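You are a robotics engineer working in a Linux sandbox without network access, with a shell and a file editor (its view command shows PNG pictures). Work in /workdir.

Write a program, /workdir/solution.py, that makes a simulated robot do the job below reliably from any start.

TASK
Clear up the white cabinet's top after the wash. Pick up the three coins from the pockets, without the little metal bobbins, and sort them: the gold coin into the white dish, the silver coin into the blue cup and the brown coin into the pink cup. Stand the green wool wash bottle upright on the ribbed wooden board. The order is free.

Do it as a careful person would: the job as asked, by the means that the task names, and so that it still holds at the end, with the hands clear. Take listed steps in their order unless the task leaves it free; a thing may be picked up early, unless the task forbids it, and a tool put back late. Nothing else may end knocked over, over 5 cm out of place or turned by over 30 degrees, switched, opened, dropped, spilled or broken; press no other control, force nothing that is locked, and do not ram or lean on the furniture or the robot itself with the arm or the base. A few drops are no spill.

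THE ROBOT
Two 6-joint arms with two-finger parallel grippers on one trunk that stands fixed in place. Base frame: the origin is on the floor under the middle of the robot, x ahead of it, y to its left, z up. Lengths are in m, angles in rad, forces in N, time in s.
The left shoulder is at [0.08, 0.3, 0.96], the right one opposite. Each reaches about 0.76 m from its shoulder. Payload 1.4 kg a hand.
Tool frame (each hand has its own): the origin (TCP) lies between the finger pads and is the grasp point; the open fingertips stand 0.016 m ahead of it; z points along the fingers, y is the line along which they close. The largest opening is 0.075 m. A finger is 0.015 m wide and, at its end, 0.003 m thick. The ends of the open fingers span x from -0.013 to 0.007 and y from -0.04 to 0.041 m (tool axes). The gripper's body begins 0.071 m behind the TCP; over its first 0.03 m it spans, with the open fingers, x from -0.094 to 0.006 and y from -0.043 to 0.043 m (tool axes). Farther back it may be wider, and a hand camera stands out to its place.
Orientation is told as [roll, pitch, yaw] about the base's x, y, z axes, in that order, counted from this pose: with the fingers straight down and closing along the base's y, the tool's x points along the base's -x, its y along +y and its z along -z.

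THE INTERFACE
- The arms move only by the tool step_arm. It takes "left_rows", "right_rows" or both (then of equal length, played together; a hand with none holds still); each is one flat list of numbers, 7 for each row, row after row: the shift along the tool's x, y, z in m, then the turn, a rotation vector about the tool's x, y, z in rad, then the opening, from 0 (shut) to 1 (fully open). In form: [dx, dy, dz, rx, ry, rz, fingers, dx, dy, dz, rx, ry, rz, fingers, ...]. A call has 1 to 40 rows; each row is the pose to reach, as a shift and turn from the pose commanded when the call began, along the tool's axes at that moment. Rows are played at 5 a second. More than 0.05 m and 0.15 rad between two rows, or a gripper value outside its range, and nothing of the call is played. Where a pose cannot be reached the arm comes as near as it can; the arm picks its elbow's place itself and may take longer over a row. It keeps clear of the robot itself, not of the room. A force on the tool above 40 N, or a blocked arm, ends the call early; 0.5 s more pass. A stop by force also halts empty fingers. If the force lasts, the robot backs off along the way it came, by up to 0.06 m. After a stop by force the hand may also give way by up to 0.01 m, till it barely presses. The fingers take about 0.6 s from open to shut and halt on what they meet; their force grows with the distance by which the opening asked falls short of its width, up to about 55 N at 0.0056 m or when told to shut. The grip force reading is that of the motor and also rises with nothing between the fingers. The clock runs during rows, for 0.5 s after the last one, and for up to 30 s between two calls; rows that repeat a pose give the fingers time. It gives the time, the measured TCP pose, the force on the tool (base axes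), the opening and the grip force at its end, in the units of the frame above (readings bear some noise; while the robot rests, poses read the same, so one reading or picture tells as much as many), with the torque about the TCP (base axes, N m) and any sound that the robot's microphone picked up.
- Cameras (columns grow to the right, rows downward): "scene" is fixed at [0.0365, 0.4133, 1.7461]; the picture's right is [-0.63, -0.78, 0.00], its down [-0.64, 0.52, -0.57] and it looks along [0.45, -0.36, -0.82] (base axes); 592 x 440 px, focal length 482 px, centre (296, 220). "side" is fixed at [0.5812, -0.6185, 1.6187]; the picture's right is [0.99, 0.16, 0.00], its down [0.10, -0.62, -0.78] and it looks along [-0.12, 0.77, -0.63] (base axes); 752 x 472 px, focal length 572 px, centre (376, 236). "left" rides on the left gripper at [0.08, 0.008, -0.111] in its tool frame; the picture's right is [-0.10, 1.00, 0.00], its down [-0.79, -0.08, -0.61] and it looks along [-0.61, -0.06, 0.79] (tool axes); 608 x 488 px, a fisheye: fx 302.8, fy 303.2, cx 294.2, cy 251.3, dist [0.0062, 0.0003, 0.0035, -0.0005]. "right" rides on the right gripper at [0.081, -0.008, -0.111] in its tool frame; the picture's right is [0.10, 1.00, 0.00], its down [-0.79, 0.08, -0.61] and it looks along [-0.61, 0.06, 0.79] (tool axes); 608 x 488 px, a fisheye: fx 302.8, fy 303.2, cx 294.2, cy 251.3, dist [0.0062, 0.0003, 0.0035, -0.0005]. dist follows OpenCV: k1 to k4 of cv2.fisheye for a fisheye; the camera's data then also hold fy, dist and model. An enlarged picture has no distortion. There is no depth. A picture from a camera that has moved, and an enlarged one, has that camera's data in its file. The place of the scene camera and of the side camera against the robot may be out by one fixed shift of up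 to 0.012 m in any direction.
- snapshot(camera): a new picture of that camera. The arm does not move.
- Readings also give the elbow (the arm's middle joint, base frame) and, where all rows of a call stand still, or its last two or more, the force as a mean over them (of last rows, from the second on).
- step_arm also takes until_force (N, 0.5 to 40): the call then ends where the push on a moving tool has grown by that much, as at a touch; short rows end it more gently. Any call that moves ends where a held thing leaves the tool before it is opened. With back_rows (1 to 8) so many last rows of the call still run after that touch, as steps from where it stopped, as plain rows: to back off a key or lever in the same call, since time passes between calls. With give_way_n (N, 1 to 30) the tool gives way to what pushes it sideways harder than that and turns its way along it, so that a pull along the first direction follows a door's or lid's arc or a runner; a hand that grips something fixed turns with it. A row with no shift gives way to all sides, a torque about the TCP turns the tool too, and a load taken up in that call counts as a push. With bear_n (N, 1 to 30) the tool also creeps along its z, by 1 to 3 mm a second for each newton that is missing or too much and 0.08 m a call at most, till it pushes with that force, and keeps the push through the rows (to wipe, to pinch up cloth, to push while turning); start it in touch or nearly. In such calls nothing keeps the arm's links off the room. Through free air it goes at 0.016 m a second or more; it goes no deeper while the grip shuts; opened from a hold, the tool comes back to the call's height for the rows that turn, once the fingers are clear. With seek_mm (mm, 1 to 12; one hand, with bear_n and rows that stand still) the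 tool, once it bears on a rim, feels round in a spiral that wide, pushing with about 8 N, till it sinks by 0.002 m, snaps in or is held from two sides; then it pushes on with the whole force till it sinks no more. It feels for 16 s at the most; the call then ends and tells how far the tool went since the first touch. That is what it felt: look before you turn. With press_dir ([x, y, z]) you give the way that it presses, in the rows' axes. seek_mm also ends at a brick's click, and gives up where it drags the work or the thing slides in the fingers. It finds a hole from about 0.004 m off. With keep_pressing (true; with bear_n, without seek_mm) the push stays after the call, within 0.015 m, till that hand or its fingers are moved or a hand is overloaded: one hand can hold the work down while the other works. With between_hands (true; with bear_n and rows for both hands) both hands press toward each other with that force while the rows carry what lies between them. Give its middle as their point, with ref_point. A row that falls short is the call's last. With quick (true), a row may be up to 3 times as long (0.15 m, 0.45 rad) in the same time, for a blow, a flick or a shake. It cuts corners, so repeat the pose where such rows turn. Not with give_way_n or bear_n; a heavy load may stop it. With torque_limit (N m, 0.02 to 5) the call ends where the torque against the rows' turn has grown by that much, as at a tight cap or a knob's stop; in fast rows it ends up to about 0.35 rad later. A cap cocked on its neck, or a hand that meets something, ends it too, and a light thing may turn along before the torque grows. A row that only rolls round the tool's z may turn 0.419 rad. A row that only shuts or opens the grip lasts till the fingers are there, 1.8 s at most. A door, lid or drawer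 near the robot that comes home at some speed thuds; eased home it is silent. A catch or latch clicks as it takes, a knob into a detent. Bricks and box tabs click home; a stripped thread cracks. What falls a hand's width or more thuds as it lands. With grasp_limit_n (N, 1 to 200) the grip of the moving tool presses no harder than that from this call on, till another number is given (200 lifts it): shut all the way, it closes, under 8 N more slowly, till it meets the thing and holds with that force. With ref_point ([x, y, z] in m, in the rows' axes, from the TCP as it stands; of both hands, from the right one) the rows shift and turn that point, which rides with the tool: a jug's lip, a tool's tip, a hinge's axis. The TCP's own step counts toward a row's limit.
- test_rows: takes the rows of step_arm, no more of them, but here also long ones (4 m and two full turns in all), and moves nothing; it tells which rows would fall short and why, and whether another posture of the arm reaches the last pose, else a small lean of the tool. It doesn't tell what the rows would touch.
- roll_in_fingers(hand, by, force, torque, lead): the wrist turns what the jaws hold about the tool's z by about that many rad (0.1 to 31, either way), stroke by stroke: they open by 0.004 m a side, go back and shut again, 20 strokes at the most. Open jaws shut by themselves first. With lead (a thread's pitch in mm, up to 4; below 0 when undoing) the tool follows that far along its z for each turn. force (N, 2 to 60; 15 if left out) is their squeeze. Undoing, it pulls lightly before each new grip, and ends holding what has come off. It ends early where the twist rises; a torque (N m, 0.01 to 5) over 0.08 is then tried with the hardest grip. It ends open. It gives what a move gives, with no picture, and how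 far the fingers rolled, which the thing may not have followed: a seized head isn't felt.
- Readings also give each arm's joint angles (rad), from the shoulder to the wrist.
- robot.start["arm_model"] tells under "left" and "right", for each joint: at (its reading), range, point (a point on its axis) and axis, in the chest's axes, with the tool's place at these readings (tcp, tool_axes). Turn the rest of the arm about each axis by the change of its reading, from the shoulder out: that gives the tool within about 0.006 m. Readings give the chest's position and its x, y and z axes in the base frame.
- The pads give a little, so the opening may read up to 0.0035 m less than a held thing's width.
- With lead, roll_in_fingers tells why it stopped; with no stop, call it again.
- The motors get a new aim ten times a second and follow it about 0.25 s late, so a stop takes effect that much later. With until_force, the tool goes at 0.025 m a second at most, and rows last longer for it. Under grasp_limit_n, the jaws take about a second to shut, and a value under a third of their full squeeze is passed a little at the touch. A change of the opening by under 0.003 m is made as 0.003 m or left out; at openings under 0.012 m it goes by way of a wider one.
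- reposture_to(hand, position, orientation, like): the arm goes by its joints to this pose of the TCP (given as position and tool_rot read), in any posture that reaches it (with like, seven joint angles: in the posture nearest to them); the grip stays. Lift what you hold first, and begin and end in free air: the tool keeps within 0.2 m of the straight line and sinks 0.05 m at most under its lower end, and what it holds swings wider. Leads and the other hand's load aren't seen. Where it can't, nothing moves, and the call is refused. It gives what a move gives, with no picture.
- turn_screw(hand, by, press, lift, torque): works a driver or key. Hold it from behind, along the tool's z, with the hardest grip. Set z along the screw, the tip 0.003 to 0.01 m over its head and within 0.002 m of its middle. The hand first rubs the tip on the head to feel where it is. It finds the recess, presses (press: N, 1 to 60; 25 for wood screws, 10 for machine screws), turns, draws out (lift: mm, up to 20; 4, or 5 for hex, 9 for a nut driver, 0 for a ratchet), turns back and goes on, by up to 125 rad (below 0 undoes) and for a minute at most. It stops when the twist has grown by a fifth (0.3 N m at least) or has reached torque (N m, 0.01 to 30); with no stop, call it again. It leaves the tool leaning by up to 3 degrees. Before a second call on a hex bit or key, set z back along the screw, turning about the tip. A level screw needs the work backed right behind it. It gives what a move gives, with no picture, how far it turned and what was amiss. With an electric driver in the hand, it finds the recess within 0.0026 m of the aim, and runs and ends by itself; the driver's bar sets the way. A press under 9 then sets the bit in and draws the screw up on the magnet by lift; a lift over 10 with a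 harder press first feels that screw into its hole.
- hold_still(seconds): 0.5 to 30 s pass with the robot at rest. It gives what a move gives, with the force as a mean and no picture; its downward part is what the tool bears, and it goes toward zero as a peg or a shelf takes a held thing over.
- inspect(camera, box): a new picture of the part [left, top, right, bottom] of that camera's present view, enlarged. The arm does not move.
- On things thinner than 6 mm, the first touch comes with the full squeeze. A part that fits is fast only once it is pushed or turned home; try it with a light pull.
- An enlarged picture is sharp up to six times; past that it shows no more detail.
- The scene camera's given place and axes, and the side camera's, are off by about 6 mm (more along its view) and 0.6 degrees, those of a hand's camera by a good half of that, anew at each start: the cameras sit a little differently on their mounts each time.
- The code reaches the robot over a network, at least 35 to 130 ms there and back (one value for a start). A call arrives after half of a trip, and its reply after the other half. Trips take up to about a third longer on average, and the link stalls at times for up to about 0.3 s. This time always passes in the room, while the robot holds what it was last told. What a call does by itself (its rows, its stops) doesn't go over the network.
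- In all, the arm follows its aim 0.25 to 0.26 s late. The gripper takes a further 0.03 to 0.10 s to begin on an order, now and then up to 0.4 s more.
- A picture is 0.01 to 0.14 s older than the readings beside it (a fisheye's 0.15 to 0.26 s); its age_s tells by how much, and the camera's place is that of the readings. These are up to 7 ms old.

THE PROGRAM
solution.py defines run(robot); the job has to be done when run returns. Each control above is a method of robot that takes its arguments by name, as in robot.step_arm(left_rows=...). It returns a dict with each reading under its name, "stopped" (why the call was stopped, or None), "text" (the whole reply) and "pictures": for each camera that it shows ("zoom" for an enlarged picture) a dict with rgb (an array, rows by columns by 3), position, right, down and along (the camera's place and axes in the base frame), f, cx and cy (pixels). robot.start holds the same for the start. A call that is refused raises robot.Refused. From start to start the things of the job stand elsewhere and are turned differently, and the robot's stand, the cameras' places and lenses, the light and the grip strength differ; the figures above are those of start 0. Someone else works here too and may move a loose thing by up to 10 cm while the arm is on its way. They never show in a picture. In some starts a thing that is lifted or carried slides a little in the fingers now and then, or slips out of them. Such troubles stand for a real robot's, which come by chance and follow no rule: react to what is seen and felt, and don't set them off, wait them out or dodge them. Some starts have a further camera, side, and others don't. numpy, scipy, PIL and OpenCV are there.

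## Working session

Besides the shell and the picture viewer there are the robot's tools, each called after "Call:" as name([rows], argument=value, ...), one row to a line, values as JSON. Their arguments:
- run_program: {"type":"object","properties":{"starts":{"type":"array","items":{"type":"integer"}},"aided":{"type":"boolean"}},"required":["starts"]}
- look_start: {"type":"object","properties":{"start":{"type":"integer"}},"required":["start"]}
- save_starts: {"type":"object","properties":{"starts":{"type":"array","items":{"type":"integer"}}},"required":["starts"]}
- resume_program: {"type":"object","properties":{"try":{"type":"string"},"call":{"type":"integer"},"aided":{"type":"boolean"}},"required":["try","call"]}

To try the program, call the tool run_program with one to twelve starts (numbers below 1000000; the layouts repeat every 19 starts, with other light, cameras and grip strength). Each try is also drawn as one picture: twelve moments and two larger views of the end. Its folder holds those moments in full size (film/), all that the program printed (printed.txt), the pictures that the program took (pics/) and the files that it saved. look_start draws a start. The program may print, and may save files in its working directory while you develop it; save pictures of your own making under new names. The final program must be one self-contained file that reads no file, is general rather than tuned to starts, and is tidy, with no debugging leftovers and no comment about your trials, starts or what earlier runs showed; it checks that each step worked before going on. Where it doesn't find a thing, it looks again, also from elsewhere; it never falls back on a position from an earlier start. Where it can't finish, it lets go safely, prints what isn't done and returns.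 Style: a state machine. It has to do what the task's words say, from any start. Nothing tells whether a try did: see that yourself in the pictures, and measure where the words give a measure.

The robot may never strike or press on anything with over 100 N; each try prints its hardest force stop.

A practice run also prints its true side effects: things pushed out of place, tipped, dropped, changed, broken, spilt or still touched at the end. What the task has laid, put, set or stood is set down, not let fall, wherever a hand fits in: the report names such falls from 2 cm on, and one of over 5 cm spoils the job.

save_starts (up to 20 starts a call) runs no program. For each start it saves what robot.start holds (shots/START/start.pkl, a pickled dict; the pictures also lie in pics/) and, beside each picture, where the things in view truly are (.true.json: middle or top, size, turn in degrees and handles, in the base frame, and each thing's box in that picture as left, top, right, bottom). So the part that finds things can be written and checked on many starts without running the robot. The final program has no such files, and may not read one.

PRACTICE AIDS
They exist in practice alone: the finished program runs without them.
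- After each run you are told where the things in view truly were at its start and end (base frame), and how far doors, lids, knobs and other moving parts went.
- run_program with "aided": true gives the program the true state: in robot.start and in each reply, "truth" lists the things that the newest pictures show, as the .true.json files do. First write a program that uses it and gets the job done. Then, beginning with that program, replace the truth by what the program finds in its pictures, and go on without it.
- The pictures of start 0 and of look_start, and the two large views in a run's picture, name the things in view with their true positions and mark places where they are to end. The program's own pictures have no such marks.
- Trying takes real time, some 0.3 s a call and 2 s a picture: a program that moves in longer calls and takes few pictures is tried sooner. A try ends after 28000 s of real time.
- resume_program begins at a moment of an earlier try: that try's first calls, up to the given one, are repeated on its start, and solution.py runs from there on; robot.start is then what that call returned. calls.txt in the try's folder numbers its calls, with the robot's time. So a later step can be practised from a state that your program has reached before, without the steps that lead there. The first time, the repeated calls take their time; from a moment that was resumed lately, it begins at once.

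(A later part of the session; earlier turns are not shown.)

View /tmp/m.png

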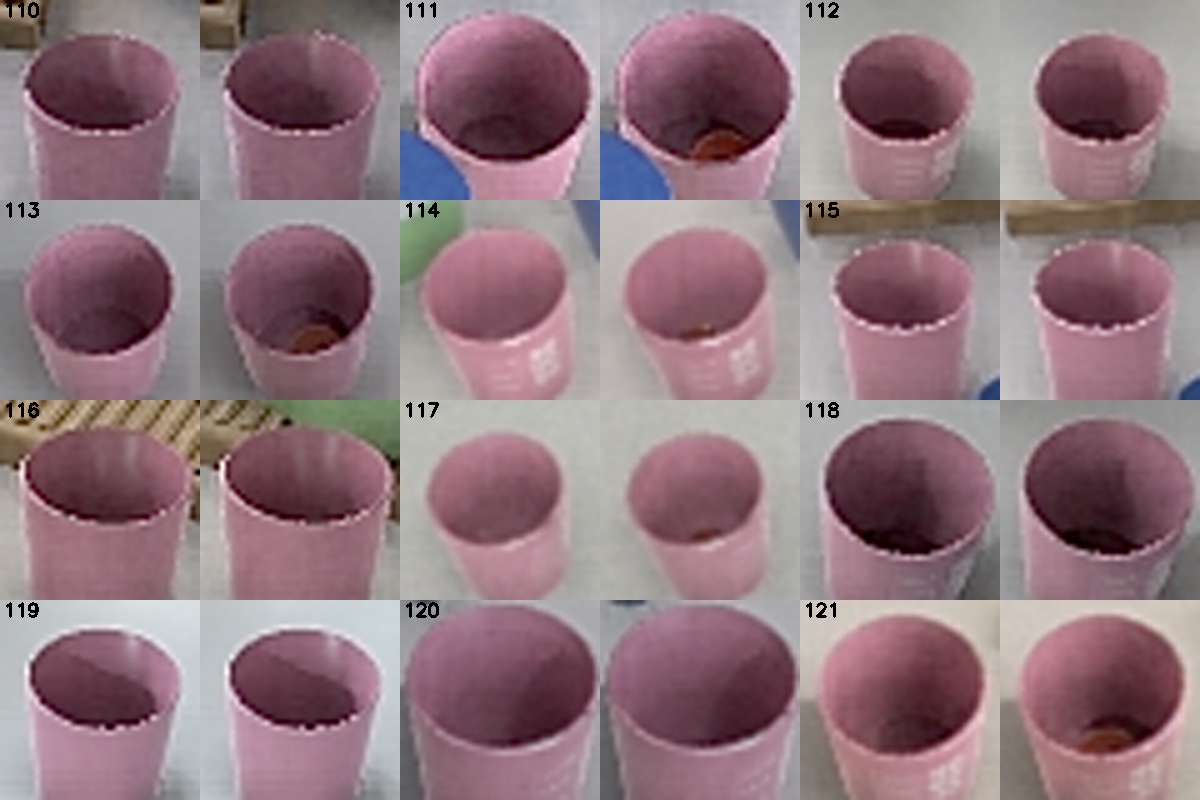

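View /workdir/runs/036_start118/film.png

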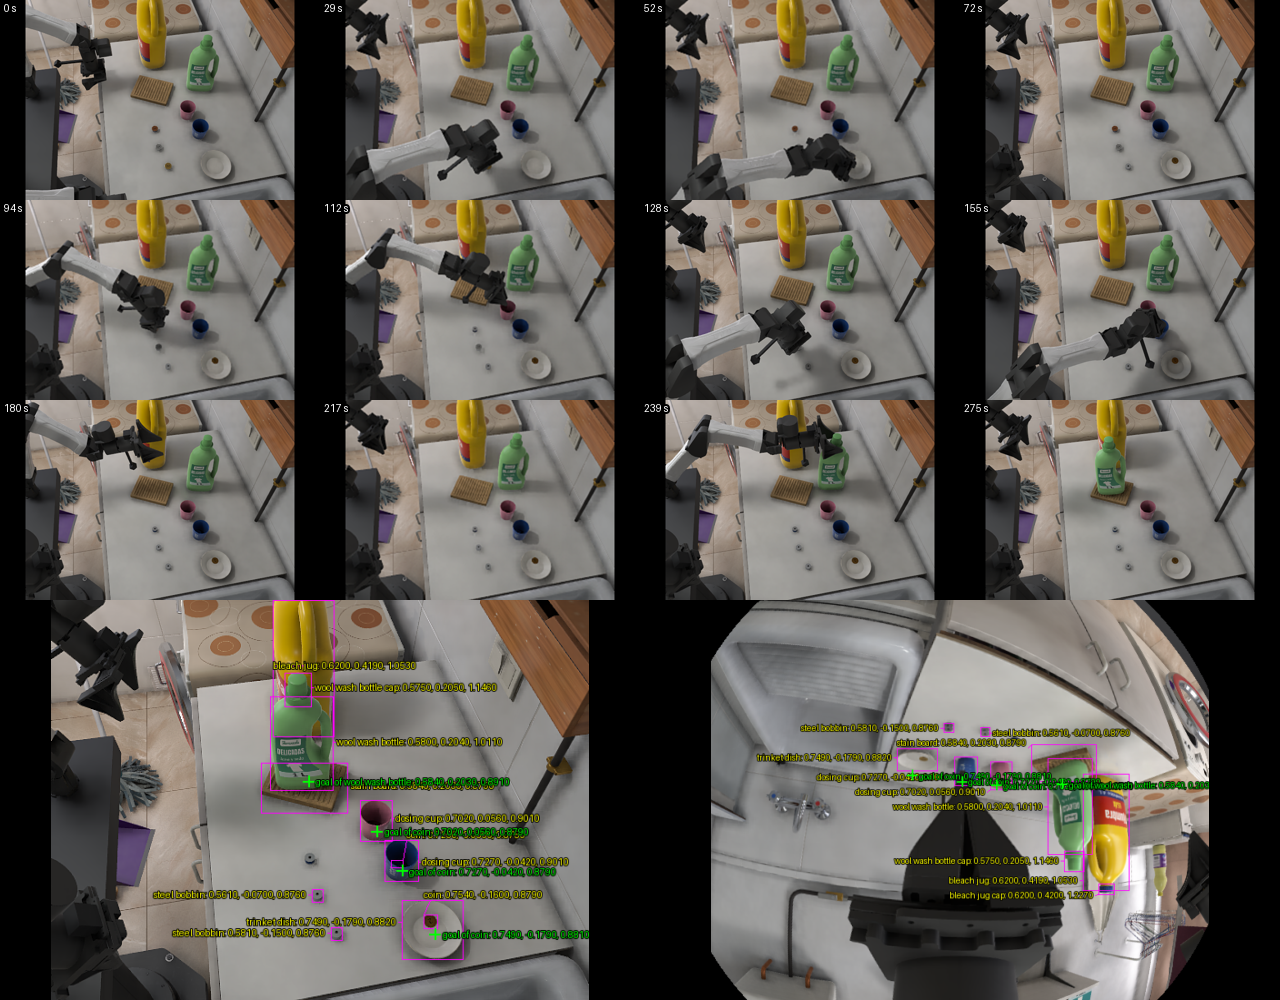

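Call:
run_program(starts=[122,123,124,125,126,127,128,1129,2130,3131,4132,5133])

```text
start 122: the program ran to its end; ended at 230 s after 143 calls; force stops 0; side effects: none; picture: runs/037_start122/film.png
truly, at the start (base frame, m): coin middle [0.46, -0.079, 0.883], turned -90.0 degrees; trinket dish middle [0.65, -0.216, 0.882], turned -21.0 degrees; coin middle [0.44, 0.001, 0.883], turned -90.0 degrees; dosing cup middle [0.604, -0.045, 0.901], turned -56.0 degrees; coin middle [0.44, 0.081, 0.883], turned -90.0 degrees; dosing cup middle [0.602, 0.207, 0.901], turned 129.0 degrees; wool wash bottle middle [0.716, 0.106, 0.993], turned -115.0 degrees; stain board middle [0.437, 0.289, 0.879], turned -5.0 degrees; bobbin middle [0.44, 0.081, 0.876], turned -90.0 degrees; steel bobbin middle [0.46, -0.079, 0.876], turned -90.0 degrees; steel bobbin middle [0.44, 0.001, 0.876], turned -90.0 degrees; washer cancel button middle [0.33, 0.614, 0.75], slid to -0.0 (shut 0.0, open 0.004); bleach jug middle [0.62, 0.369, 1.053], turned -90.0 degrees; washer start button middle [0.33, 0.662, 0.75], slid to -0.0 (shut 0.0, open 0.004); butane regulator middle [0.587, 0.295, 0.609], turned to 0.0 degrees (shut 90.0, open 0.0); limescale remover bottle middle [0.533, -0.147, 0.555], turned -91.0 degrees
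truly, at the end (base frame, m): coin middle [0.637, -0.22, 0.879], turned -102.0 degrees; trinket dish middle [0.65, -0.216, 0.882], turned -21.0 degrees; coin middle [0.602, -0.042, 0.875], turned -138.0 degrees; dosing cup middle [0.604, -0.045, 0.901], turned -56.0 degrees; dosing cup middle [0.602, 0.207, 0.901], turned 129.0 degrees; wool wash bottle middle [0.432, 0.294, 1.011], turned -97.0 degrees; stain board middle [0.437, 0.289, 0.879], turned -5.0 degrees; wool wash bottle cap middle [0.431, 0.29, 1.146], turned -97.0 degrees; bobbin middle [0.44, 0.082, 0.876], turned -91.0 degrees; steel bobbin middle [0.46, -0.079, 0.876], turned -90.0 degrees; bleach jug cap middle [0.62, 0.37, 1.227], turned -90.0 degrees; bleach jug middle [0.62, 0.369, 1.053], turned -90.0 degrees; steel bobbin middle [0.44, 0.001, 0.876], turned -90.0 degrees
truly, parts that move: washer cancel button slides from 0 (shut) to 4 (open) mm: -0 at the start, -0 to -0 on the way, -0 at the end; washer start button slides from 0 (shut) to 4 (open) mm: -0 at the start, -0 to -0 on the way, -0 at the end; butane regulator turns from 90 (shut) to 0 (open) degrees: 0 at the start, 0 to 0 on the way, 0 at the end; hot tap turns from 0 (shut) to 120 (open) degrees: 0 at the start, 0 to 0 on the way, 0 at the end; washer wall switch turns from -7 (shut) to 7 (open) degrees: 7 at the start, 7 to 7 on the way, 7 at the end

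start 123: the program ran to its end; ended at 242 s after 144 calls; force stops 0; side effects: none; picture: runs/037_start123/film.png
truly, at the start (base frame, m): coin middle [0.515, -0.15, 0.883], turned -90.0 degrees; trinket dish middle [0.679, -0.177, 0.882], turned 85.0 degrees; coin middle [0.495, -0.07, 0.883], turned -90.0 degrees; dosing cup middle [0.585, -0.04, 0.901], turned 69.0 degrees; coin middle [0.495, 0.01, 0.883], turned -90.0 degrees; dosing cup middle [0.646, 0.146, 0.901], turned -33.0 degrees; wool wash bottle middle [0.797, 0.167, 0.993], turned 122.0 degrees; stain board middle [0.411, 0.169, 0.879], turned 32.0 degrees; steel bobbin middle [0.515, -0.15, 0.876], turned -90.0 degrees; steel bobbin middle [0.495, -0.07, 0.876], turned -90.0 degrees; bleach jug middle [0.57, 0.419, 1.053], turned -90.0 degrees; bobbin middle [0.495, 0.01, 0.876], turned -90.0 degrees; washer cancel button middle [0.28, 0.664, 0.75], slid to -0.0 (shut 0.0, open 0.004); vinegar bottle middle [0.406, 0.099, 0.575], turned -88.0 degrees; vinegar bottle middle [0.491, 0.099, 0.575], turned -88.0 degrees; washer start button middle [0.28, 0.712, 0.75], slid to -0.0 (shut 0.0, open 0.004)
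truly, at the end (base frame, m): coin middle [0.677, -0.177, 0.879], turned -87.0 degrees; trinket dish middle [0.679, -0.177, 0.882], turned 85.0 degrees; coin middle [0.586, -0.042, 0.875], turned -73.0 degrees; dosing cup middle [0.585, -0.04, 0.901], turned 69.0 degrees; dosing cup middle [0.647, 0.147, 0.901], turned -33.0 degrees; wool wash bottle middle [0.407, 0.169, 1.011], turned 133.0 degrees; stain board middle [0.411, 0.169, 0.879], turned 32.0 degrees; wool wash bottle cap middle [0.404, 0.172, 1.146], turned 133.0 degrees; bleach jug cap middle [0.57, 0.42, 1.227], turned -90.0 degrees; bleach jug middle [0.57, 0.419, 1.053], turned -90.0 degrees; steel bobbin middle [0.515, -0.15, 0.876], turned -90.0 degrees; steel bobbin middle [0.495, -0.07, 0.876], turned -90.0 degrees; bobbin middle [0.495, 0.01, 0.876], turned -90.0 degrees
truly, parts that move: washer cancel button slides from 0 (shut) to 4 (open) mm: -0 at the start, -0 to -0 on the way, -0 at the end; washer start button slides from 0 (shut) to 4 (open) mm: -0 at the start, -0 to -0 on the way, -0 at the end; hot tap turns from 0 (shut) to 120 (open) degrees: 0 at the start, 0 to 0 on the way, 0 at the end; washer wall switch turns from -7 (shut) to 7 (open) degrees: 7 at the start, 7 to 7 on the way, 7 at the end

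start 124: the program ran to its end; ended at 241 s after 142 calls; force stops 0; side effects: none; picture: runs/037_start124/film.png
truly, at the start (base frame, m): coin middle [0.561, -0.15, 0.883], turned -90.0 degrees; trinket dish middle [0.776, -0.088, 0.882], turned 117.0 degrees; coin middle [0.541, -0.07, 0.883], turned -90.0 degrees; dosing cup middle [0.618, -0.042, 0.901], turned 9.0 degrees; coin middle [0.541, 0.01, 0.883], turned -90.0 degrees; dosing cup middle [0.641, 0.06, 0.901], turned -90.0 degrees; wool wash bottle middle [0.762, 0.178, 0.993], turned 6.0 degrees; stain board middle [0.481, 0.154, 0.879], turned 35.0 degrees; steel bobbin middle [0.561, -0.15, 0.876], turned -90.0 degrees; steel bobbin middle [0.541, -0.07, 0.876], turned -90.0 degrees; bobbin middle [0.541, 0.01, 0.876], turned -90.0 degrees; bleach jug middle [0.57, 0.419, 1.053], turned -90.0 degrees; vinegar bottle middle [0.406, 0.099, 0.575], turned -88.0 degrees; vinegar bottle middle [0.491, 0.099, 0.575], turned -88.0 degrees; floor cleaner bottle middle [0.402, -0.003, 0.58], turned -93.0 degrees; washer cancel button middle [0.28, 0.664, 0.75], slid to -0.0 (shut 0.0, open 0.004)
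truly, at the end (base frame, m): coin middle [0.775, -0.084, 0.879], turned 156.0 degrees; trinket dish middle [0.776, -0.087, 0.882], turned 117.0 degrees; coin middle [0.62, -0.039, 0.875], turned -120.0 degrees; dosing cup middle [0.618, -0.042, 0.901], turned 9.0 degrees; dosing cup middle [0.641, 0.06, 0.901], turned -90.0 degrees; wool wash bottle middle [0.478, 0.155, 1.011], turned 21.0 degrees; stain board middle [0.481, 0.154, 0.879], turned 34.0 degrees; wool wash bottle cap middle [0.482, 0.157, 1.146], turned 21.0 degrees; bleach jug cap middle [0.57, 0.42, 1.227], turned -90.0 degrees; bleach jug middle [0.57, 0.419, 1.053], turned -90.0 degrees; steel bobbin middle [0.561, -0.15, 0.876], turned -90.0 degrees; steel bobbin middle [0.541, -0.07, 0.876], turned -90.0 degrees; bobbin middle [0.541, 0.01, 0.876], turned -90.0 degrees
truly, parts that move: washer cancel button slides from 0 (shut) to 4 (open) mm: -0 at the start, -0 to -0 on the way, -0 at the end; hot tap turns from 0 (shut) to 120 (open) degrees: 0 at the start, 0 to 0 on the way, 0 at the end; washer wall switch turns from -7 (shut) to 7 (open) degrees: 7 at the start, 7 to 7 on the way, 7 at the end

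start 125: the program ran to its end; ended at 241 s after 144 calls; force stops 0; side effects: none; picture: runs/037_start125/film.png
truly, at the start (base frame, m): coin middle [0.41, -0.165, 0.883], turned -90.0 degrees; trinket dish middle [0.513, -0.219, 0.882], turned 5.0 degrees; coin middle [0.39, -0.085, 0.883], turned -90.0 degrees; dosing cup middle [0.521, -0.047, 0.901], turned 68.0 degrees; coin middle [0.39, -0.005, 0.883], turned -90.0 degrees; dosing cup middle [0.534, 0.083, 0.901], turned -104.0 degrees; wool wash bottle middle [0.712, -0.036, 0.993], turned 16.0 degrees; stain board middle [0.391, 0.233, 0.879], turned -71.0 degrees; steel bobbin middle [0.41, -0.165, 0.876], turned -90.0 degrees; steel bobbin middle [0.39, -0.085, 0.876], turned -90.0 degrees; washer cancel button middle [0.28, 0.564, 0.75], slid to -0.0 (shut 0.0, open 0.004); bobbin middle [0.39, -0.005, 0.876], turned -90.0 degrees; washer start button middle [0.28, 0.611, 0.75], slid to -0.0 (shut 0.0, open 0.004); bleach jug middle [0.57, 0.319, 1.053], turned -90.0 degrees; washer programme dial middle [0.273, 0.712, 0.765], turned to 0.0 degrees (shut 0.0, open 300.0); floor cleaner bottle middle [0.402, -0.103, 0.58], turned -93.0 degrees
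truly, at the end (base frame, m): coin middle [0.51, -0.216, 0.879], turned -94.0 degrees; trinket dish middle [0.513, -0.219, 0.882], turned 5.0 degrees; coin middle [0.512, -0.044, 0.875], turned -125.0 degrees; dosing cup middle [0.521, -0.047, 0.901], turned 68.0 degrees; coin middle [0.531, 0.083, 0.875], turned -96.0 degrees; dosing cup middle [0.534, 0.083, 0.901], turned -104.0 degrees; wool wash bottle middle [0.391, 0.236, 1.011], turned 90.0 degrees; stain board middle [0.391, 0.233, 0.879], turned -71.0 degrees; wool wash bottle cap middle [0.391, 0.24, 1.146], turned 90.0 degrees; steel bobbin middle [0.41, -0.165, 0.876], turned -90.0 degrees; steel bobbin middle [0.39, -0.085, 0.876], turned -90.0 degrees; bleach jug cap middle [0.57, 0.32, 1.227], turned -90.0 degrees; bleach jug middle [0.57, 0.319, 1.053], turned -90.0 degrees; bobbin middle [0.39, -0.005, 0.876], turned -90.0 degrees
truly, parts that move: washer cancel button slides from 0 (shut) to 4 (open) mm: -0 at the start, -0 to -0 on the way, -0 at the end; washer start button slides from 0 (shut) to 4 (open) mm: -0 at the start, -0 to -0 on the way, -0 at the end; washer programme dial turns from 0 (shut) to 300 (open) degrees: 0 at the start, 0 to 0 on the way, 0 at the end; washer wall switch turns from -7 (shut) to 7 (open) degrees: 7 at the start, 7 to 7 on the way, 7 at the end

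start 126: the program ran to its end; ended at 233 s after 145 calls; force stops 0; side effects: none; picture: runs/037_start126/film.png
truly, at the start (base frame, m): coin middle [0.532, -0.15, 0.883], turned -90.0 degrees; trinket dish middle [0.761, -0.171, 0.882], turned -135.0 degrees; coin middle [0.512, -0.07, 0.883], turned -90.0 degrees; dosing cup middle [0.592, -0.142, 0.901], turned -85.0 degrees; coin middle [0.512, 0.01, 0.883], turned -90.0 degrees; dosing cup middle [0.576, 0.048, 0.901], turned 81.0 degrees; wool wash bottle middle [0.718, 0.151, 0.993], turned -19.0 degrees; stain board middle [0.476, 0.204, 0.879], turned -93.0 degrees; steel bobbin middle [0.532, -0.15, 0.876], turned -90.0 degrees; steel bobbin middle [0.512, -0.07, 0.876], turned -90.0 degrees; bobbin middle [0.512, 0.01, 0.876], turned -90.0 degrees; bleach jug middle [0.62, 0.419, 1.053], turned -90.0 degrees; washer cancel button middle [0.33, 0.664, 0.75], slid to -0.0 (shut 0.0, open 0.004); butane regulator middle [0.587, 0.345, 0.609], turned to 0.0 degrees (shut 90.0, open 0.0); vinegar bottle middle [0.456, 0.099, 0.575], turned -88.0 degrees; washer start button middle [0.33, 0.712, 0.75], slid to -0.0 (shut 0.0, open 0.004)
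truly, at the end (base frame, m): coin middle [0.759, -0.188, 0.879], turned -40.0 degrees; trinket dish middle [0.761, -0.171, 0.882], turned -135.0 degrees; coin middle [0.59, -0.144, 0.875], turned -112.0 degrees; dosing cup middle [0.592, -0.142, 0.901], turned -85.0 degrees; dosing cup middle [0.576, 0.048, 0.901], turned 81.0 degrees; wool wash bottle middle [0.473, 0.205, 1.011], turned 2.0 degrees; stain board middle [0.476, 0.204, 0.879], turned -93.0 degrees; wool wash bottle cap middle [0.477, 0.205, 1.146], turned 2.0 degrees; steel bobbin middle [0.532, -0.149, 0.876], turned -90.0 degrees; steel bobbin middle [0.512, -0.07, 0.876], turned -90.0 degrees; bleach jug cap middle [0.62, 0.42, 1.227], turned -90.0 degrees; bleach jug middle [0.62, 0.419, 1.053], turned -90.0 degrees; bobbin middle [0.512, 0.01, 0.876], turned -90.0 degrees
truly, parts that move: washer cancel button slides from 0 (shut) to 4 (open) mm: -0 at the start, -0 to -0 on the way, -0 at the end; butane regulator turns from 90 (shut) to 0 (open) degrees: 0 at the start, 0 to 0 on the way, 0 at the end; washer start button slides from 0 (shut) to 4 (open) mm: -0 at the start, -0 to -0 on the way, -0 at the end; hot tap turns from 0 (shut) to 120 (open) degrees: 0 at the start, 0 to 0 on the way, 0 at the end; cold tap turns from 0 (shut) to 120 (open) degrees: 0 at the start, 0 to 0 on the way, 0 at the end; washer wall switch turns from -7 (shut) to 7 (open) degrees: 7 at the start, 7 to 7 on the way, 7 at the end

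start 127: the program ran to its end; ended at 245 s after 141 calls; force stops 0; side effects: none; picture: runs/037_start127/film.png
truly, at the start (base frame, m): coin middle [0.545, -0.1, 0.883], turned -90.0 degrees; trinket dish middle [0.758, -0.084, 0.882], turned -2.0 degrees; coin middle [0.525, -0.02, 0.883], turned -90.0 degrees; dosing cup middle [0.648, -0.123, 0.901], turned 83.0 degrees; coin middle [0.525, 0.06, 0.883], turned -90.0 degrees; dosing cup middle [0.609, 0.106, 0.901], turned 171.0 degrees; wool wash bottle middle [0.797, 0.06, 0.993], turned -171.0 degrees; stain board middle [0.616, 0.25, 0.879], turned 161.0 degrees; steel bobbin middle [0.545, -0.1, 0.876], turned -90.0 degrees; bobbin middle [0.525, 0.06, 0.876], turned -90.0 degrees; steel bobbin middle [0.525, -0.02, 0.876], turned -90.0 degrees; bleach jug middle [0.67, 0.469, 1.053], turned -90.0 degrees; vinegar bottle middle [0.506, 0.149, 0.575], turned -88.0 degrees; vinegar bottle middle [0.591, 0.149, 0.575], turned -88.0 degrees; floor cleaner bottle middle [0.502, 0.047, 0.58], turned -93.0 degrees; washer cancel button middle [0.38, 0.714, 0.75], slid to -0.0 (shut 0.0, open 0.004)
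truly, at the end (base frame, m): coin middle [0.778, -0.089, 0.879], turned 35.0 degrees; trinket dish middle [0.758, -0.084, 0.882], turned -2.0 degrees; coin middle [0.648, -0.13, 0.875], turned -77.0 degrees; dosing cup middle [0.648, -0.123, 0.901], turned 83.0 degrees; dosing cup middle [0.609, 0.106, 0.901], turned 171.0 degrees; wool wash bottle middle [0.624, 0.253, 1.011], turned -161.0 degrees; stain board middle [0.616, 0.25, 0.879], turned 161.0 degrees; wool wash bottle cap middle [0.62, 0.251, 1.146], turned -161.0 degrees; steel bobbin middle [0.545, -0.1, 0.876], turned -90.0 degrees; bobbin middle [0.525, 0.06, 0.876], turned -90.0 degrees; steel bobbin middle [0.525, -0.02, 0.876], turned -90.0 degrees
truly, parts that move: washer cancel button slides from 0 (shut) to 4 (open) mm: -0 at the start, -0 to -0 on the way, -0 at the end; hot tap turns from 0 (shut) to 120 (open) degrees: 0 at the start, 0 to 0 on the way, 0 at the end; washer wall switch turns from -7 (shut) to 7 (open) degrees: 7 at the start, 7 to 7 on the way, 7 at the end

start 128: the program ran to its end; ended at 219 s after 141 calls; force stops 0; side effects: none; picture: runs/037_start128/film.png
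truly, at the start (base frame, m): coin middle [0.41, -0.13, 0.883], turned -90.0 degrees; trinket dish middle [0.675, -0.075, 0.882], turned 23.0 degrees; coin middle [0.39, -0.05, 0.883], turned -90.0 degrees; dosing cup middle [0.481, -0.058, 0.901], turned 12.0 degrees; coin middle [0.39, 0.03, 0.883], turned -90.0 degrees; dosing cup middle [0.473, 0.027, 0.901], turned -5.0 degrees; wool wash bottle middle [0.636, 0.106, 0.993], turned -36.0 degrees; stain board middle [0.423, 0.246, 0.879], turned 7.0 degrees; steel bobbin middle [0.41, -0.13, 0.876], turned -90.0 degrees; steel bobbin middle [0.39, -0.05, 0.876], turned -90.0 degrees; bobbin middle [0.39, 0.03, 0.876], turned -90.0 degrees; bleach jug middle [0.57, 0.319, 1.053], turned -90.0 degrees; washer cancel button middle [0.28, 0.564, 0.75], slid to -0.0 (shut 0.0, open 0.004); washer start button middle [0.28, 0.611, 0.75], slid to -0.0 (shut 0.0, open 0.004); floor cleaner bottle middle [0.402, -0.103, 0.58], turned -93.0 degrees; limescale remover bottle middle [0.483, -0.197, 0.555], turned -91.0 degrees
truly, at the end (base frame, m): coin middle [0.665, -0.08, 0.879], turned -87.0 degrees; trinket dish middle [0.675, -0.075, 0.882], turned 23.0 degrees; coin middle [0.478, -0.059, 0.875], turned -77.0 degrees; dosing cup middle [0.481, -0.058, 0.901], turned 12.0 degrees; coin middle [0.468, 0.033, 0.875], turned -122.0 degrees; dosing cup middle [0.473, 0.027, 0.901], turned -5.0 degrees; wool wash bottle middle [0.421, 0.246, 1.011], turned -39.0 degrees; stain board middle [0.423, 0.246, 0.879], turned 7.0 degrees; wool wash bottle cap middle [0.424, 0.243, 1.146], turned -39.0 degrees; steel bobbin middle [0.41, -0.13, 0.876], turned -91.0 degrees; bleach jug cap middle [0.57, 0.32, 1.227],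 turned -90.0 degrees; bleach jug middle [0.57, 0.319, 1.053], turned -90.0 degrees; steel bobbin middle [0.389, -0.053, 0.876], turned -87.0 degrees; bobbin middle [0.389, 0.033, 0.876], turned -93.0 degrees
truly, parts that move: washer cancel button slides from 0 (shut) to 4 (open) mm: -0 at the start, -0 to -0 on the way, -0 at the end; washer start button slides from 0 (shut) to 4 (open) mm: -0 at the start, -0 to -0 on the way, -0 at the end; washer wall switch turns from -7 (shut) to 7 (open) degrees: 7 at the start, 7 to 7 on the way, 7 at the end

start 1129: the program ran to its end; ended at 245 s after 144 calls; force stops 0; side effects: none; picture: runs/037_start1129/film.png
truly, at the start (base frame, m): coin middle [0.46, -0.079, 0.883], turned -90.0 degrees; trinket dish middle [0.65, -0.216, 0.882], turned -21.0 degrees; coin middle [0.44, 0.001, 0.883], turned -90.0 degrees; dosing cup middle [0.604, -0.045, 0.901], turned -56.0 degrees; coin middle [0.44, 0.081, 0.883], turned -90.0 degrees; dosing cup middle [0.602, 0.207, 0.901], turned 129.0 degrees; wool wash bottle middle [0.716, 0.106, 0.993], turned -115.0 degrees; stain board middle [0.437, 0.289, 0.879], turned -5.0 degrees; bobbin middle [0.44, 0.081, 0.876], turned -90.0 degrees; steel bobbin middle [0.46, -0.079, 0.876], turned -90.0 degrees; steel bobbin middle [0.44, 0.001, 0.876], turned -90.0 degrees; washer cancel button middle [0.33, 0.614, 0.75], slid to -0.0 (shut 0.0, open 0.004); bleach jug middle [0.62, 0.369, 1.053], turned -90.0 degrees; washer start button middle [0.33, 0.662, 0.75], slid to -0.0 (shut 0.0, open 0.004); butane regulator middle [0.587, 0.295, 0.609], turned to 0.0 degrees (shut 90.0, open 0.0); floor cleaner bottle middle [0.452, -0.053, 0.58],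 turned -93.0 degrees
truly, at the end (base frame, m): coin middle [0.643, -0.215, 0.879], turned -129.0 degrees; trinket dish middle [0.65, -0.216, 0.882], turned -21.0 degrees; coin middle [0.599, -0.05, 0.875], turned -123.0 degrees; dosing cup middle [0.604, -0.045, 0.901], turned -56.0 degrees; coin middle [0.594, 0.203, 0.875], turned -30.0 degrees; dosing cup middle [0.602, 0.207, 0.901], turned 129.0 degrees; wool wash bottle middle [0.432, 0.296, 1.011], turned -119.0 degrees; stain board middle [0.437, 0.289, 0.879], turned -5.0 degrees; wool wash bottle cap middle [0.429, 0.292, 1.146], turned -119.0 degrees; bobbin middle [0.44, 0.081, 0.876], turned -90.0 degrees; steel bobbin middle [0.46, -0.079, 0.876], turned -90.0 degrees; bleach jug cap middle [0.62, 0.37, 1.227], turned -90.0 degrees; bleach jug middle [0.62, 0.369, 1.053], turned -90.0 degrees; steel bobbin middle [0.44, 0.001, 0.876], turned -90.0 degrees
truly, parts that move: washer cancel button slides from 0 (shut) to 4 (open) mm: -0 at the start, -0 to -0 on the way, -0 at the end; washer start button slides from 0 (shut) to 4 (open) mm: -0 at the start, -0 to -0 on the way, -0 at the end; butane regulator turns from 90 (shut) to 0 (open) degrees: 0 at the start, 0 to 0 on the way, 0 at the end; hot tap turns from 0 (shut) to 120 (open) degrees: 0 at the start, 0 to 0 on the way, 0 at the end; washer wall switch turns from -7 (shut) to 7 (open) degrees: 7 at the start, 7 to 7 on the way, 7 at the end

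start 2130: the program ran to its end; ended at 241 s after 144 calls; force stops 0; side effects: none; picture: runs/037_start2130/film.png
truly, at the start (base frame, m): coin middle [0.523, -0.1, 0.883], turned -90.0 degrees; trinket dish middle [0.626, -0.121, 0.882], turned -101.0 degrees; coin middle [0.503, -0.02, 0.883], turned -90.0 degrees; dosing cup middle [0.703, -0.003, 0.901], turned -22.0 degrees; coin middle [0.503, 0.06, 0.883], turned -90.0 degrees; dosing cup middle [0.603, 0.11, 0.901], turned -90.0 degrees; wool wash bottle middle [0.76, 0.239, 0.993], turned 140.0 degrees; stain board middle [0.588, 0.243, 0.879], turned -103.0 degrees; steel bobbin middle [0.523, -0.1, 0.876], turned -90.0 degrees; bobbin middle [0.503, 0.06, 0.876], turned -90.0 degrees; steel bobbin middle [0.503, -0.02, 0.876], turned -90.0 degrees; bleach jug middle [0.72, 0.469, 1.053], turned -90.0 degrees; butane regulator middle [0.687, 0.395, 0.609], turned to 0.0 degrees (shut 90.0, open 0.0); wool wash bottle cap middle [0.757, 0.242, 1.128], turned 140.0 degrees; vinegar bottle middle [0.641, 0.149, 0.575], turned -88.0 degrees; washer cancel button middle [0.43, 0.714, 0.75], slid to -0.0 (shut 0.0, open 0.004)
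truly, at the end (base frame, m): coin middle [0.623, -0.123, 0.879], turned -64.0 degrees; trinket dish middle [0.626, -0.121, 0.882], turned -101.0 degrees; coin middle [0.697, -0.008, 0.875], turned -103.0 degrees; dosing cup middle [0.704, -0.003, 0.901], turned -22.0 degrees; dosing cup middle [0.603, 0.11, 0.901], turned -90.0 degrees; wool wash bottle middle [0.599, 0.232, 1.011], turned 145.0 degrees; stain board middle [0.588, 0.243, 0.879], turned -103.0 degrees; wool wash bottle cap middle [0.596, 0.235, 1.146], turned 145.0 degrees; steel bobbin middle [0.523, -0.1, 0.876], turned -90.0 degrees; bobbin middle [0.503, 0.06, 0.876], turned -90.0 degrees; steel bobbin middle [0.503, -0.02, 0.876], turned -90.0 degrees
truly, parts that move: butane regulator turns from 90 (shut) to 0 (open) degrees: 0 at the start, 0 to 0 on the way, 0 at the end; washer cancel button slides from 0 (shut) to 4 (open) mm: -0 at the start, -0 to -0 on the way, -0 at the end; washer wall switch turns from -7 (shut) to 7 (open) degrees: 7 at the start, 7 to 7 on the way, 7 at the end

start 3131: the program ran to its end; ended at 236 s after 141 calls; force stops 0; side effects: none; picture: runs/037_start3131/film.png
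truly, at the start (base frame, m): coin middle [0.46, 0.047, 0.883], turned -90.0 degrees; trinket dish middle [0.646, -0.011, 0.882], turned -110.0 degrees; coin middle [0.44, 0.127, 0.883], turned -90.0 degrees; dosing cup middle [0.655, 0.188, 0.901], turned 5.0 degrees; coin middle [0.44, 0.207, 0.883], turned -90.0 degrees; dosing cup middle [0.54, 0.257, 0.901], turned -90.0 degrees; wool wash bottle middle [0.786, 0.202, 0.993], turned -57.0 degrees; stain board middle [0.474, 0.439, 0.879], turned -10.0 degrees; bobbin middle [0.44, 0.207, 0.876], turned -90.0 degrees; steel bobbin middle [0.44, 0.127, 0.876], turned -90.0 degrees; steel bobbin middle [0.46, 0.047, 0.876], turned -90.0 degrees; bleach jug middle [0.62, 0.469, 1.053], turned -90.0 degrees; vinegar bottle middle [0.456, 0.149, 0.575], turned -88.0 degrees; butane regulator middle [0.587, 0.395, 0.609], turned to 0.0 degrees (shut 90.0, open 0.0); washer cancel button middle [0.33, 0.714, 0.75], slid to -0.0 (shut 0.0, open 0.004); vinegar bottle middle [0.541, 0.149, 0.575], turned -88.0 degrees
truly, at the end (base frame, m): coin middle [0.649, -0.01, 0.879], turned -124.0 degrees; trinket dish middle [0.646, -0.011, 0.882], turned -110.0 degrees; coin middle [0.653, 0.184, 0.875], turned -99.0 degrees; dosing cup middle [0.655, 0.188, 0.901], turned 5.0 degrees; dosing cup middle [0.54, 0.257, 0.901], turned -90.0 degrees; wool wash bottle middle [0.474, 0.429, 1.011], turned -59.0 degrees; stain board middle [0.474, 0.439, 0.879], turned -10.0 degrees; wool wash bottle cap middle [0.477, 0.425, 1.146], turned -59.0 degrees; bobbin middle [0.44, 0.207, 0.876], turned -90.0 degrees; steel bobbin middle [0.44, 0.127, 0.876], turned -90.0 degrees; steel bobbin middle [0.46, 0.047, 0.876], turned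 -90.0 degrees; bleach jug cap middle [0.62, 0.47, 1.227], turned -90.0 degrees; bleach jug middle [0.62, 0.469, 1.053], turned -90.0 degrees
truly, parts that move: butane regulator turns from 90 (shut) to 0 (open) degrees: 0 at the start, 0 to 0 on the way, 0 at the end; washer cancel button slides from 0 (shut) to 4 (open) mm: -0 at the start, -0 to -0 on the way, -0 at the end; washer wall switch turns from -7 (shut) to 7 (open) degrees: 7 at the start, 7 to 7 on the way, 7 at the end

start 4132: the program ran to its end; ended at 238 s after 141 calls; force stops 0; side effects: none; picture: runs/037_start4132/film.png
truly, at the start (base frame, m): coin middle [0.515, -0.15, 0.883], turned -90.0 degrees; trinket dish middle [0.679, -0.177, 0.882], turned 85.0 degrees; coin middle [0.495, -0.07, 0.883], turned -90.0 degrees; dosing cup middle [0.585, -0.04, 0.901], turned 69.0 degrees; coin middle [0.495, 0.01, 0.883], turned -90.0 degrees; dosing cup middle [0.646, 0.146, 0.901], turned -33.0 degrees; wool wash bottle middle [0.797, 0.167, 0.993], turned 122.0 degrees; stain board middle [0.411, 0.169, 0.879], turned 32.0 degrees; steel bobbin middle [0.515, -0.15, 0.876], turned -90.0 degrees; steel bobbin middle [0.495, -0.07, 0.876], turned -90.0 degrees; bleach jug middle [0.57, 0.419, 1.053], turned -90.0 degrees; bobbin middle [0.495, 0.01, 0.876], turned -90.0 degrees; washer cancel button middle [0.28, 0.664, 0.75], slid to -0.0 (shut 0.0, open 0.004); vinegar bottle middle [0.406, 0.099, 0.575], turned -88.0 degrees; limescale remover bottle middle [0.398, -0.096, 0.555], turned -94.0 degrees; washer start button middle [0.28, 0.712, 0.75], slid to -0.0 (shut 0.0, open 0.004)
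truly, at the end (base frame, m): coin middle [0.676, -0.172, 0.879], turned -83.0 degrees; trinket dish middle [0.679, -0.177, 0.882], turned 85.0 degrees; coin middle [0.579, -0.039, 0.875], turned -110.0 degrees; dosing cup middle [0.585, -0.04, 0.901], turned 69.0 degrees; dosing cup middle [0.643, 0.146, 0.901], turned -31.0 degrees; wool wash bottle middle [0.414, 0.165, 1.011], turned 135.0 degrees; stain board middle [0.411, 0.169, 0.879], turned 32.0 degrees; wool wash bottle cap middle [0.411, 0.168, 1.146], turned 135.0 degrees; bleach jug cap middle [0.57, 0.42, 1.227], turned -90.0 degrees; bleach jug middle [0.57, 0.419, 1.053], turned -90.0 degrees; steel bobbin middle [0.515, -0.15, 0.876], turned -90.0 degrees; steel bobbin middle [0.495, -0.07, 0.876], turned -90.0 degrees; bobbin middle [0.495, 0.01, 0.876], turned -90.0 degrees
truly, parts that move: washer cancel button slides from 0 (shut) to 4 (open) mm: -0 at the start, -0 to -0 on the way, -0 at the end; washer start button slides from 0 (shut) to 4 (open) mm: -0 at the start, -0 to -0 on the way, -0 at the end; hot tap turns from 0 (shut) to 120 (open) degrees: 0 at the start, 0 to 0 on the way, 0 at the end; washer wall switch turns from -7 (shut) to 7 (open) degrees: 7 at the start, 7 to 7 on the way, 7 at the end

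start 5133: the program ran to its end; ended at 274 s after 173 calls; force stops 0; side effects: wool wash tipped; wool wash was dropped, not set down; picture: runs/037_start5133/film.png
truly, at the start (base frame, m): coin middle [0.46, 0.019, 0.883], turned -90.0 degrees; trinket dish middle [0.574, -0.118, 0.882], turned 112.0 degrees; coin middle [0.44, 0.099, 0.883], turned -90.0 degrees; dosing cup middle [0.544, 0.154, 0.901], turned -114.0 degrees; coin middle [0.44, 0.179, 0.883], turned -90.0 degrees; dosing cup middle [0.587, 0.273, 0.901], turned -57.0 degrees; wool wash bottle middle [0.771, 0.161, 0.993], turned -111.0 degrees; stain board middle [0.436, 0.467, 0.879], turned -35.0 degrees; bobbin middle [0.44, 0.179, 0.876], turned -90.0 degrees; steel bobbin middle [0.44, 0.099, 0.876], turned -90.0 degrees; steel bobbin middle [0.46, 0.019, 0.876], turned -90.0 degrees; bleach jug middle [0.62, 0.469, 1.053], turned -90.0 degrees; butane regulator middle [0.587, 0.395, 0.609], turned to 0.0 degrees (shut 90.0, open 0.0); vinegar bottle middle [0.541, 0.149, 0.575], turned -88.0 degrees; washer cancel button middle [0.33, 0.714, 0.75], slid to -0.0 (shut 0.0, open 0.004)
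truly, at the end (base frame, m): coin middle [0.58, -0.115, 0.879], turned -133.0 degrees; trinket dish middle [0.574, -0.118, 0.882], turned 112.0 degrees; coin middle [0.541, 0.157, 0.875], turned -118.0 degrees; dosing cup middle [0.544, 0.154, 0.901], turned -114.0 degrees; dosing cup middle [0.587, 0.273, 0.901], turned -57.0 degrees; wool wash bottle middle [0.836, 0.208, 0.904], turned -78.0 degrees; stain board middle [0.436, 0.467, 0.879], turned -35.0 degrees; bobbin middle [0.44, 0.179, 0.876], turned -90.0 degrees; steel bobbin middle [0.44, 0.099, 0.876], turned -90.0 degrees; steel bobbin middle [0.46, 0.019, 0.876], turned -90.0 degrees; bleach jug cap middle [0.62, 0.47, 1.227], turned -90.0 degrees; bleach jug middle [0.62, 0.469, 1.053], turned -90.0 degrees
truly, parts that move: butane regulator turns from 90 (shut) to 0 (open) degrees: 0 at the start, 0 to 0 on the way, 0 at the end; washer cancel button slides from 0 (shut) to 4 (open) mm: -0 at the start, -0 to -0 on the way, -0 at the end; washer wall switch turns from -7 (shut) to 7 (open) degrees: 7 at the start, 7 to 7 on the way, 7 at the end
CARRY_BOTTLE: the left arm stopped: stopped in row 9 (left hand): the held thing left the tool; the commanded pose is now the measured one
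Not done: the wool wash bottle does not stand on the board.
```

View /workdir/runs/037_start5133/film.png

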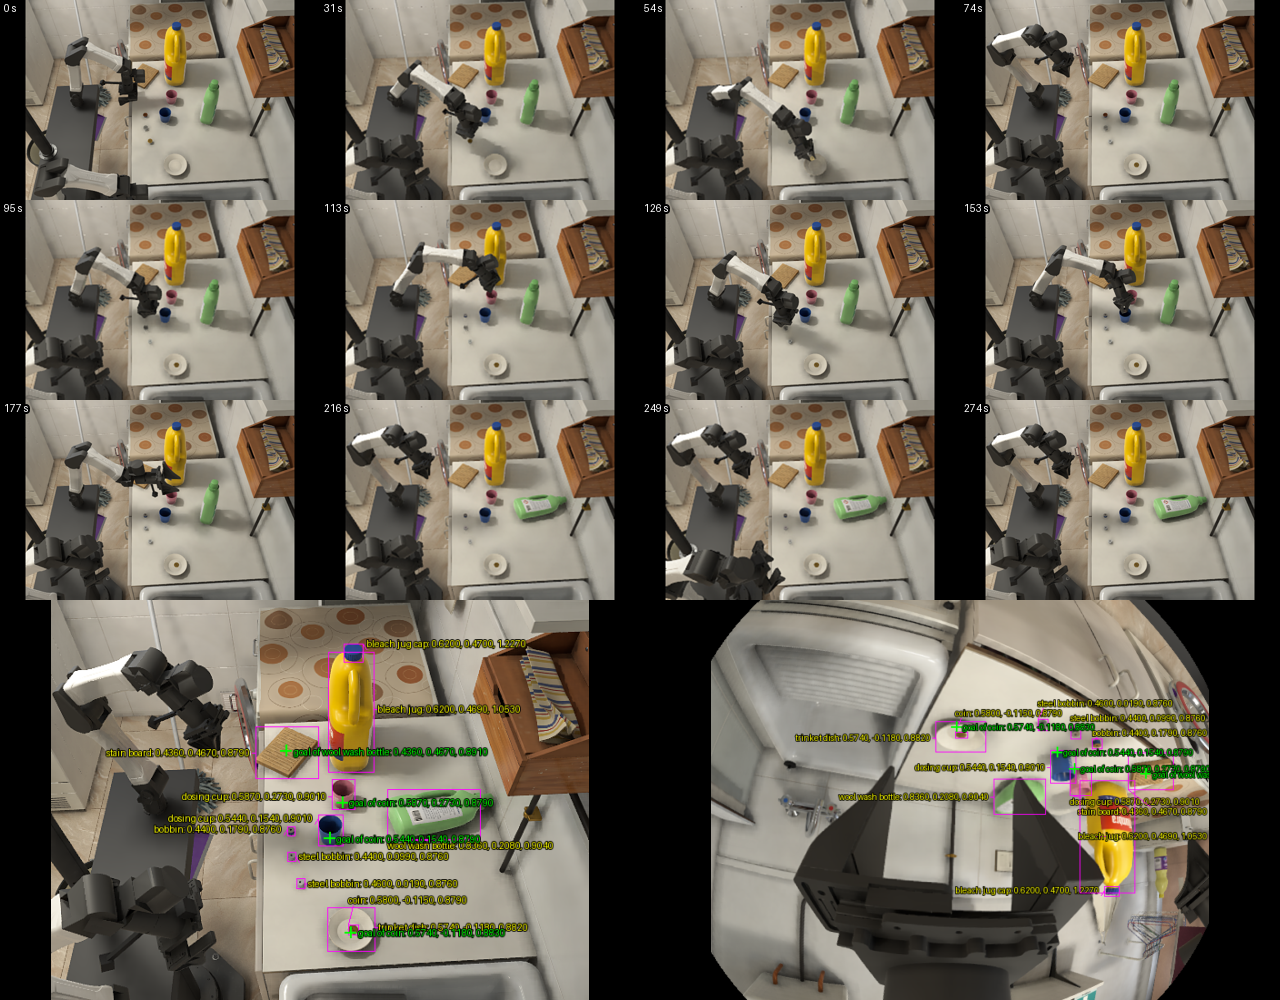

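```bash
cd /workdir && cp solution.py /workdir/solution_v1.py && for d in runs/03[12]_*; do n=${d##*start}; echo -n "$((n%19)) $d: "; grep -h -E "hop|left the tool" $d/log.txt | cut -c1-50 | tr '\n' ';'; echo; done | sort -n; cat dev/h1.py; cat dev/slips.py
```

```text
0 runs/031_start76:    hop 10 lift 113;
0 runs/032_start95:    hop 14 lift 93;
1 runs/031_start77:    hop 9 lift 52;
2 runs/031_start78:    hop 6 lift 47;
3 runs/031_start79:    hop 10 lift 109;
3 runs/032_start60:    hop 15 lift 93;
4 runs/031_start80:    hop 7 lift 48;
5 runs/031_start81:    hop 8 lift 54;
6 runs/031_start82:    hop 3 lift 20;   hop 7 lift 49;
7 runs/031_start83:    hop 8 lift 56;
8 runs/031_start84:    hop 8 lift 47;
9 runs/031_start85:    hop 10 lift 56;
10 runs/031_start86:    hop 7 lift 50;   STOP call 122 stopped in row 6 (left hand): the;   !! Trouble('the left arm stopped: stopped in ro;   hop 7 lift 54;   STOP call 146 stopped in row 7 (left hand): the;   !! Trouble('the left arm stopped: stopped in ro;   hop 6 lift 54;
10 runs/032_start86:    hop 11 lift 49;
11 runs/031_start87:    hop 10 lift 102;
12 runs/032_start88:    hop 9 lift 49;
13 runs/032_start89:    hop 9 lift 49;
14 runs/032_start90:    hop 10 lift 47;
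15 runs/032_start91:    hop 14 lift 90;
16 runs/032_start92:    hop 15 lift 92;
17 runs/032_start93:    hop 9 lift 49;
18 runs/032_start94:    hop 14 lift 93;
import sys; sys.path.insert(0,'/workdir/dev')
from lib import *
np.set_printoptions(precision=3)
runs=sys.argv[1:] or ['025_start57','030_start60','028_start68','028_start72','028_start73','028_start75']
tiles=[]
for run in runs:
    s=[s for s in states(run) if s['state']=='carry_bottle'][0]
    J=restore(run,s['call'],'carry_bottle'); arm=J.arm; P=J.planners[arm]; grip,bottle=arm.pose,J.top.places['bottle'].copy()
    plan=P.stand(grip,bottle); load=bottle_balls(bottle,grip)
    t=time.time(); H=P.hop(plan.pose,load); H=np.vstack([grip,H]); dt=time.time()-t
    im=np.full((420,600,3),255,np.uint8); px=lambda p:np.c_[(0.7-p[...,1].ravel())*550,(0.98-p[...,0].ravel())*550].astype(np.int32)
    for k,p in J.top.places.items(): cv2.polylines(im,[cv2.convexHull(px(SHAPES[k].outline(p)))],True,(0,0,0),1)
    for sc,p in J.top.specks:
        if sc>CLEAR_SPECK: cv2.circle(im,tuple(px(p)[0].tolist()),6,(0,0,0),1)
    for h in H:
        pts=h[:3]+load[:12,:3]@axes_of(h).T; z=(h[2]-grip[2])
        cv2.polylines(im,[px(pts)],True,(0,160,0) if z<0.06 else (0,0,255),1); cv2.putText(im,'%d'%(z*1000),tuple(px(h[:3])[0].tolist()),0,0.35,(200,0,0))
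    cv2.line(im,(0,int((0.98-0.32)*550)),(600,int((0.98-0.32)*550)),(150,150,150))
    cv2.putText(im,f'{run} {arm.name} {len(H)} lift {1000*(H[:,2].max()-grip[2]):.0f} {dt:.1f}s',(5,15),0,0.5,(0,0,0)); tiles.append(im)
    print(run,arm.name,len(H),'lift %.0f'%(1000*(H[:,2].max()-grip[2])),'len %.2f'%length(np.diff(H[:,:3],axis=0)).sum(),'cpu %.1f'%dt)
while len(tiles)%2: tiles.append(tiles[0]*0)
cv2.imwrite('/tmp/h1.png',np.vstack([np.hstack(tiles[i:i+2]) for i in range(0,len(tiles),2)]))
import sys; sys.path.insert(0,'/workdir/dev')
from lib import *
np.set_printoptions(precision=3)
for d in sorted(sum((glob.glob(f'/workdir/runs/{r}*') for r in sys.argv[1:]),[])):
    run=os.path.basename(d); S=states(run)
    for a,b,c in zip(S,S[1:],S[2:]):
        if a['state']=='carry_bottle' and b['state']=='recover':
            n=a['arm']; i=0 if n=='left' else 1; r=a['arms'][i]['reply']; q=b['arms'][i]['reply']
            tb=lambda s:[(t['centre'],t.get('tilt'),t.get('turn')) for t in s['truth'][0] if t['name']=='wool wash bottle']
            print(run,'dt %.1f'%(q['t']-r['t']),'hand',np.array(q[n+'_position'])-r[n+'_position'],q['text'].split('\n')[-1][:150],tb(a),tb(c))
```

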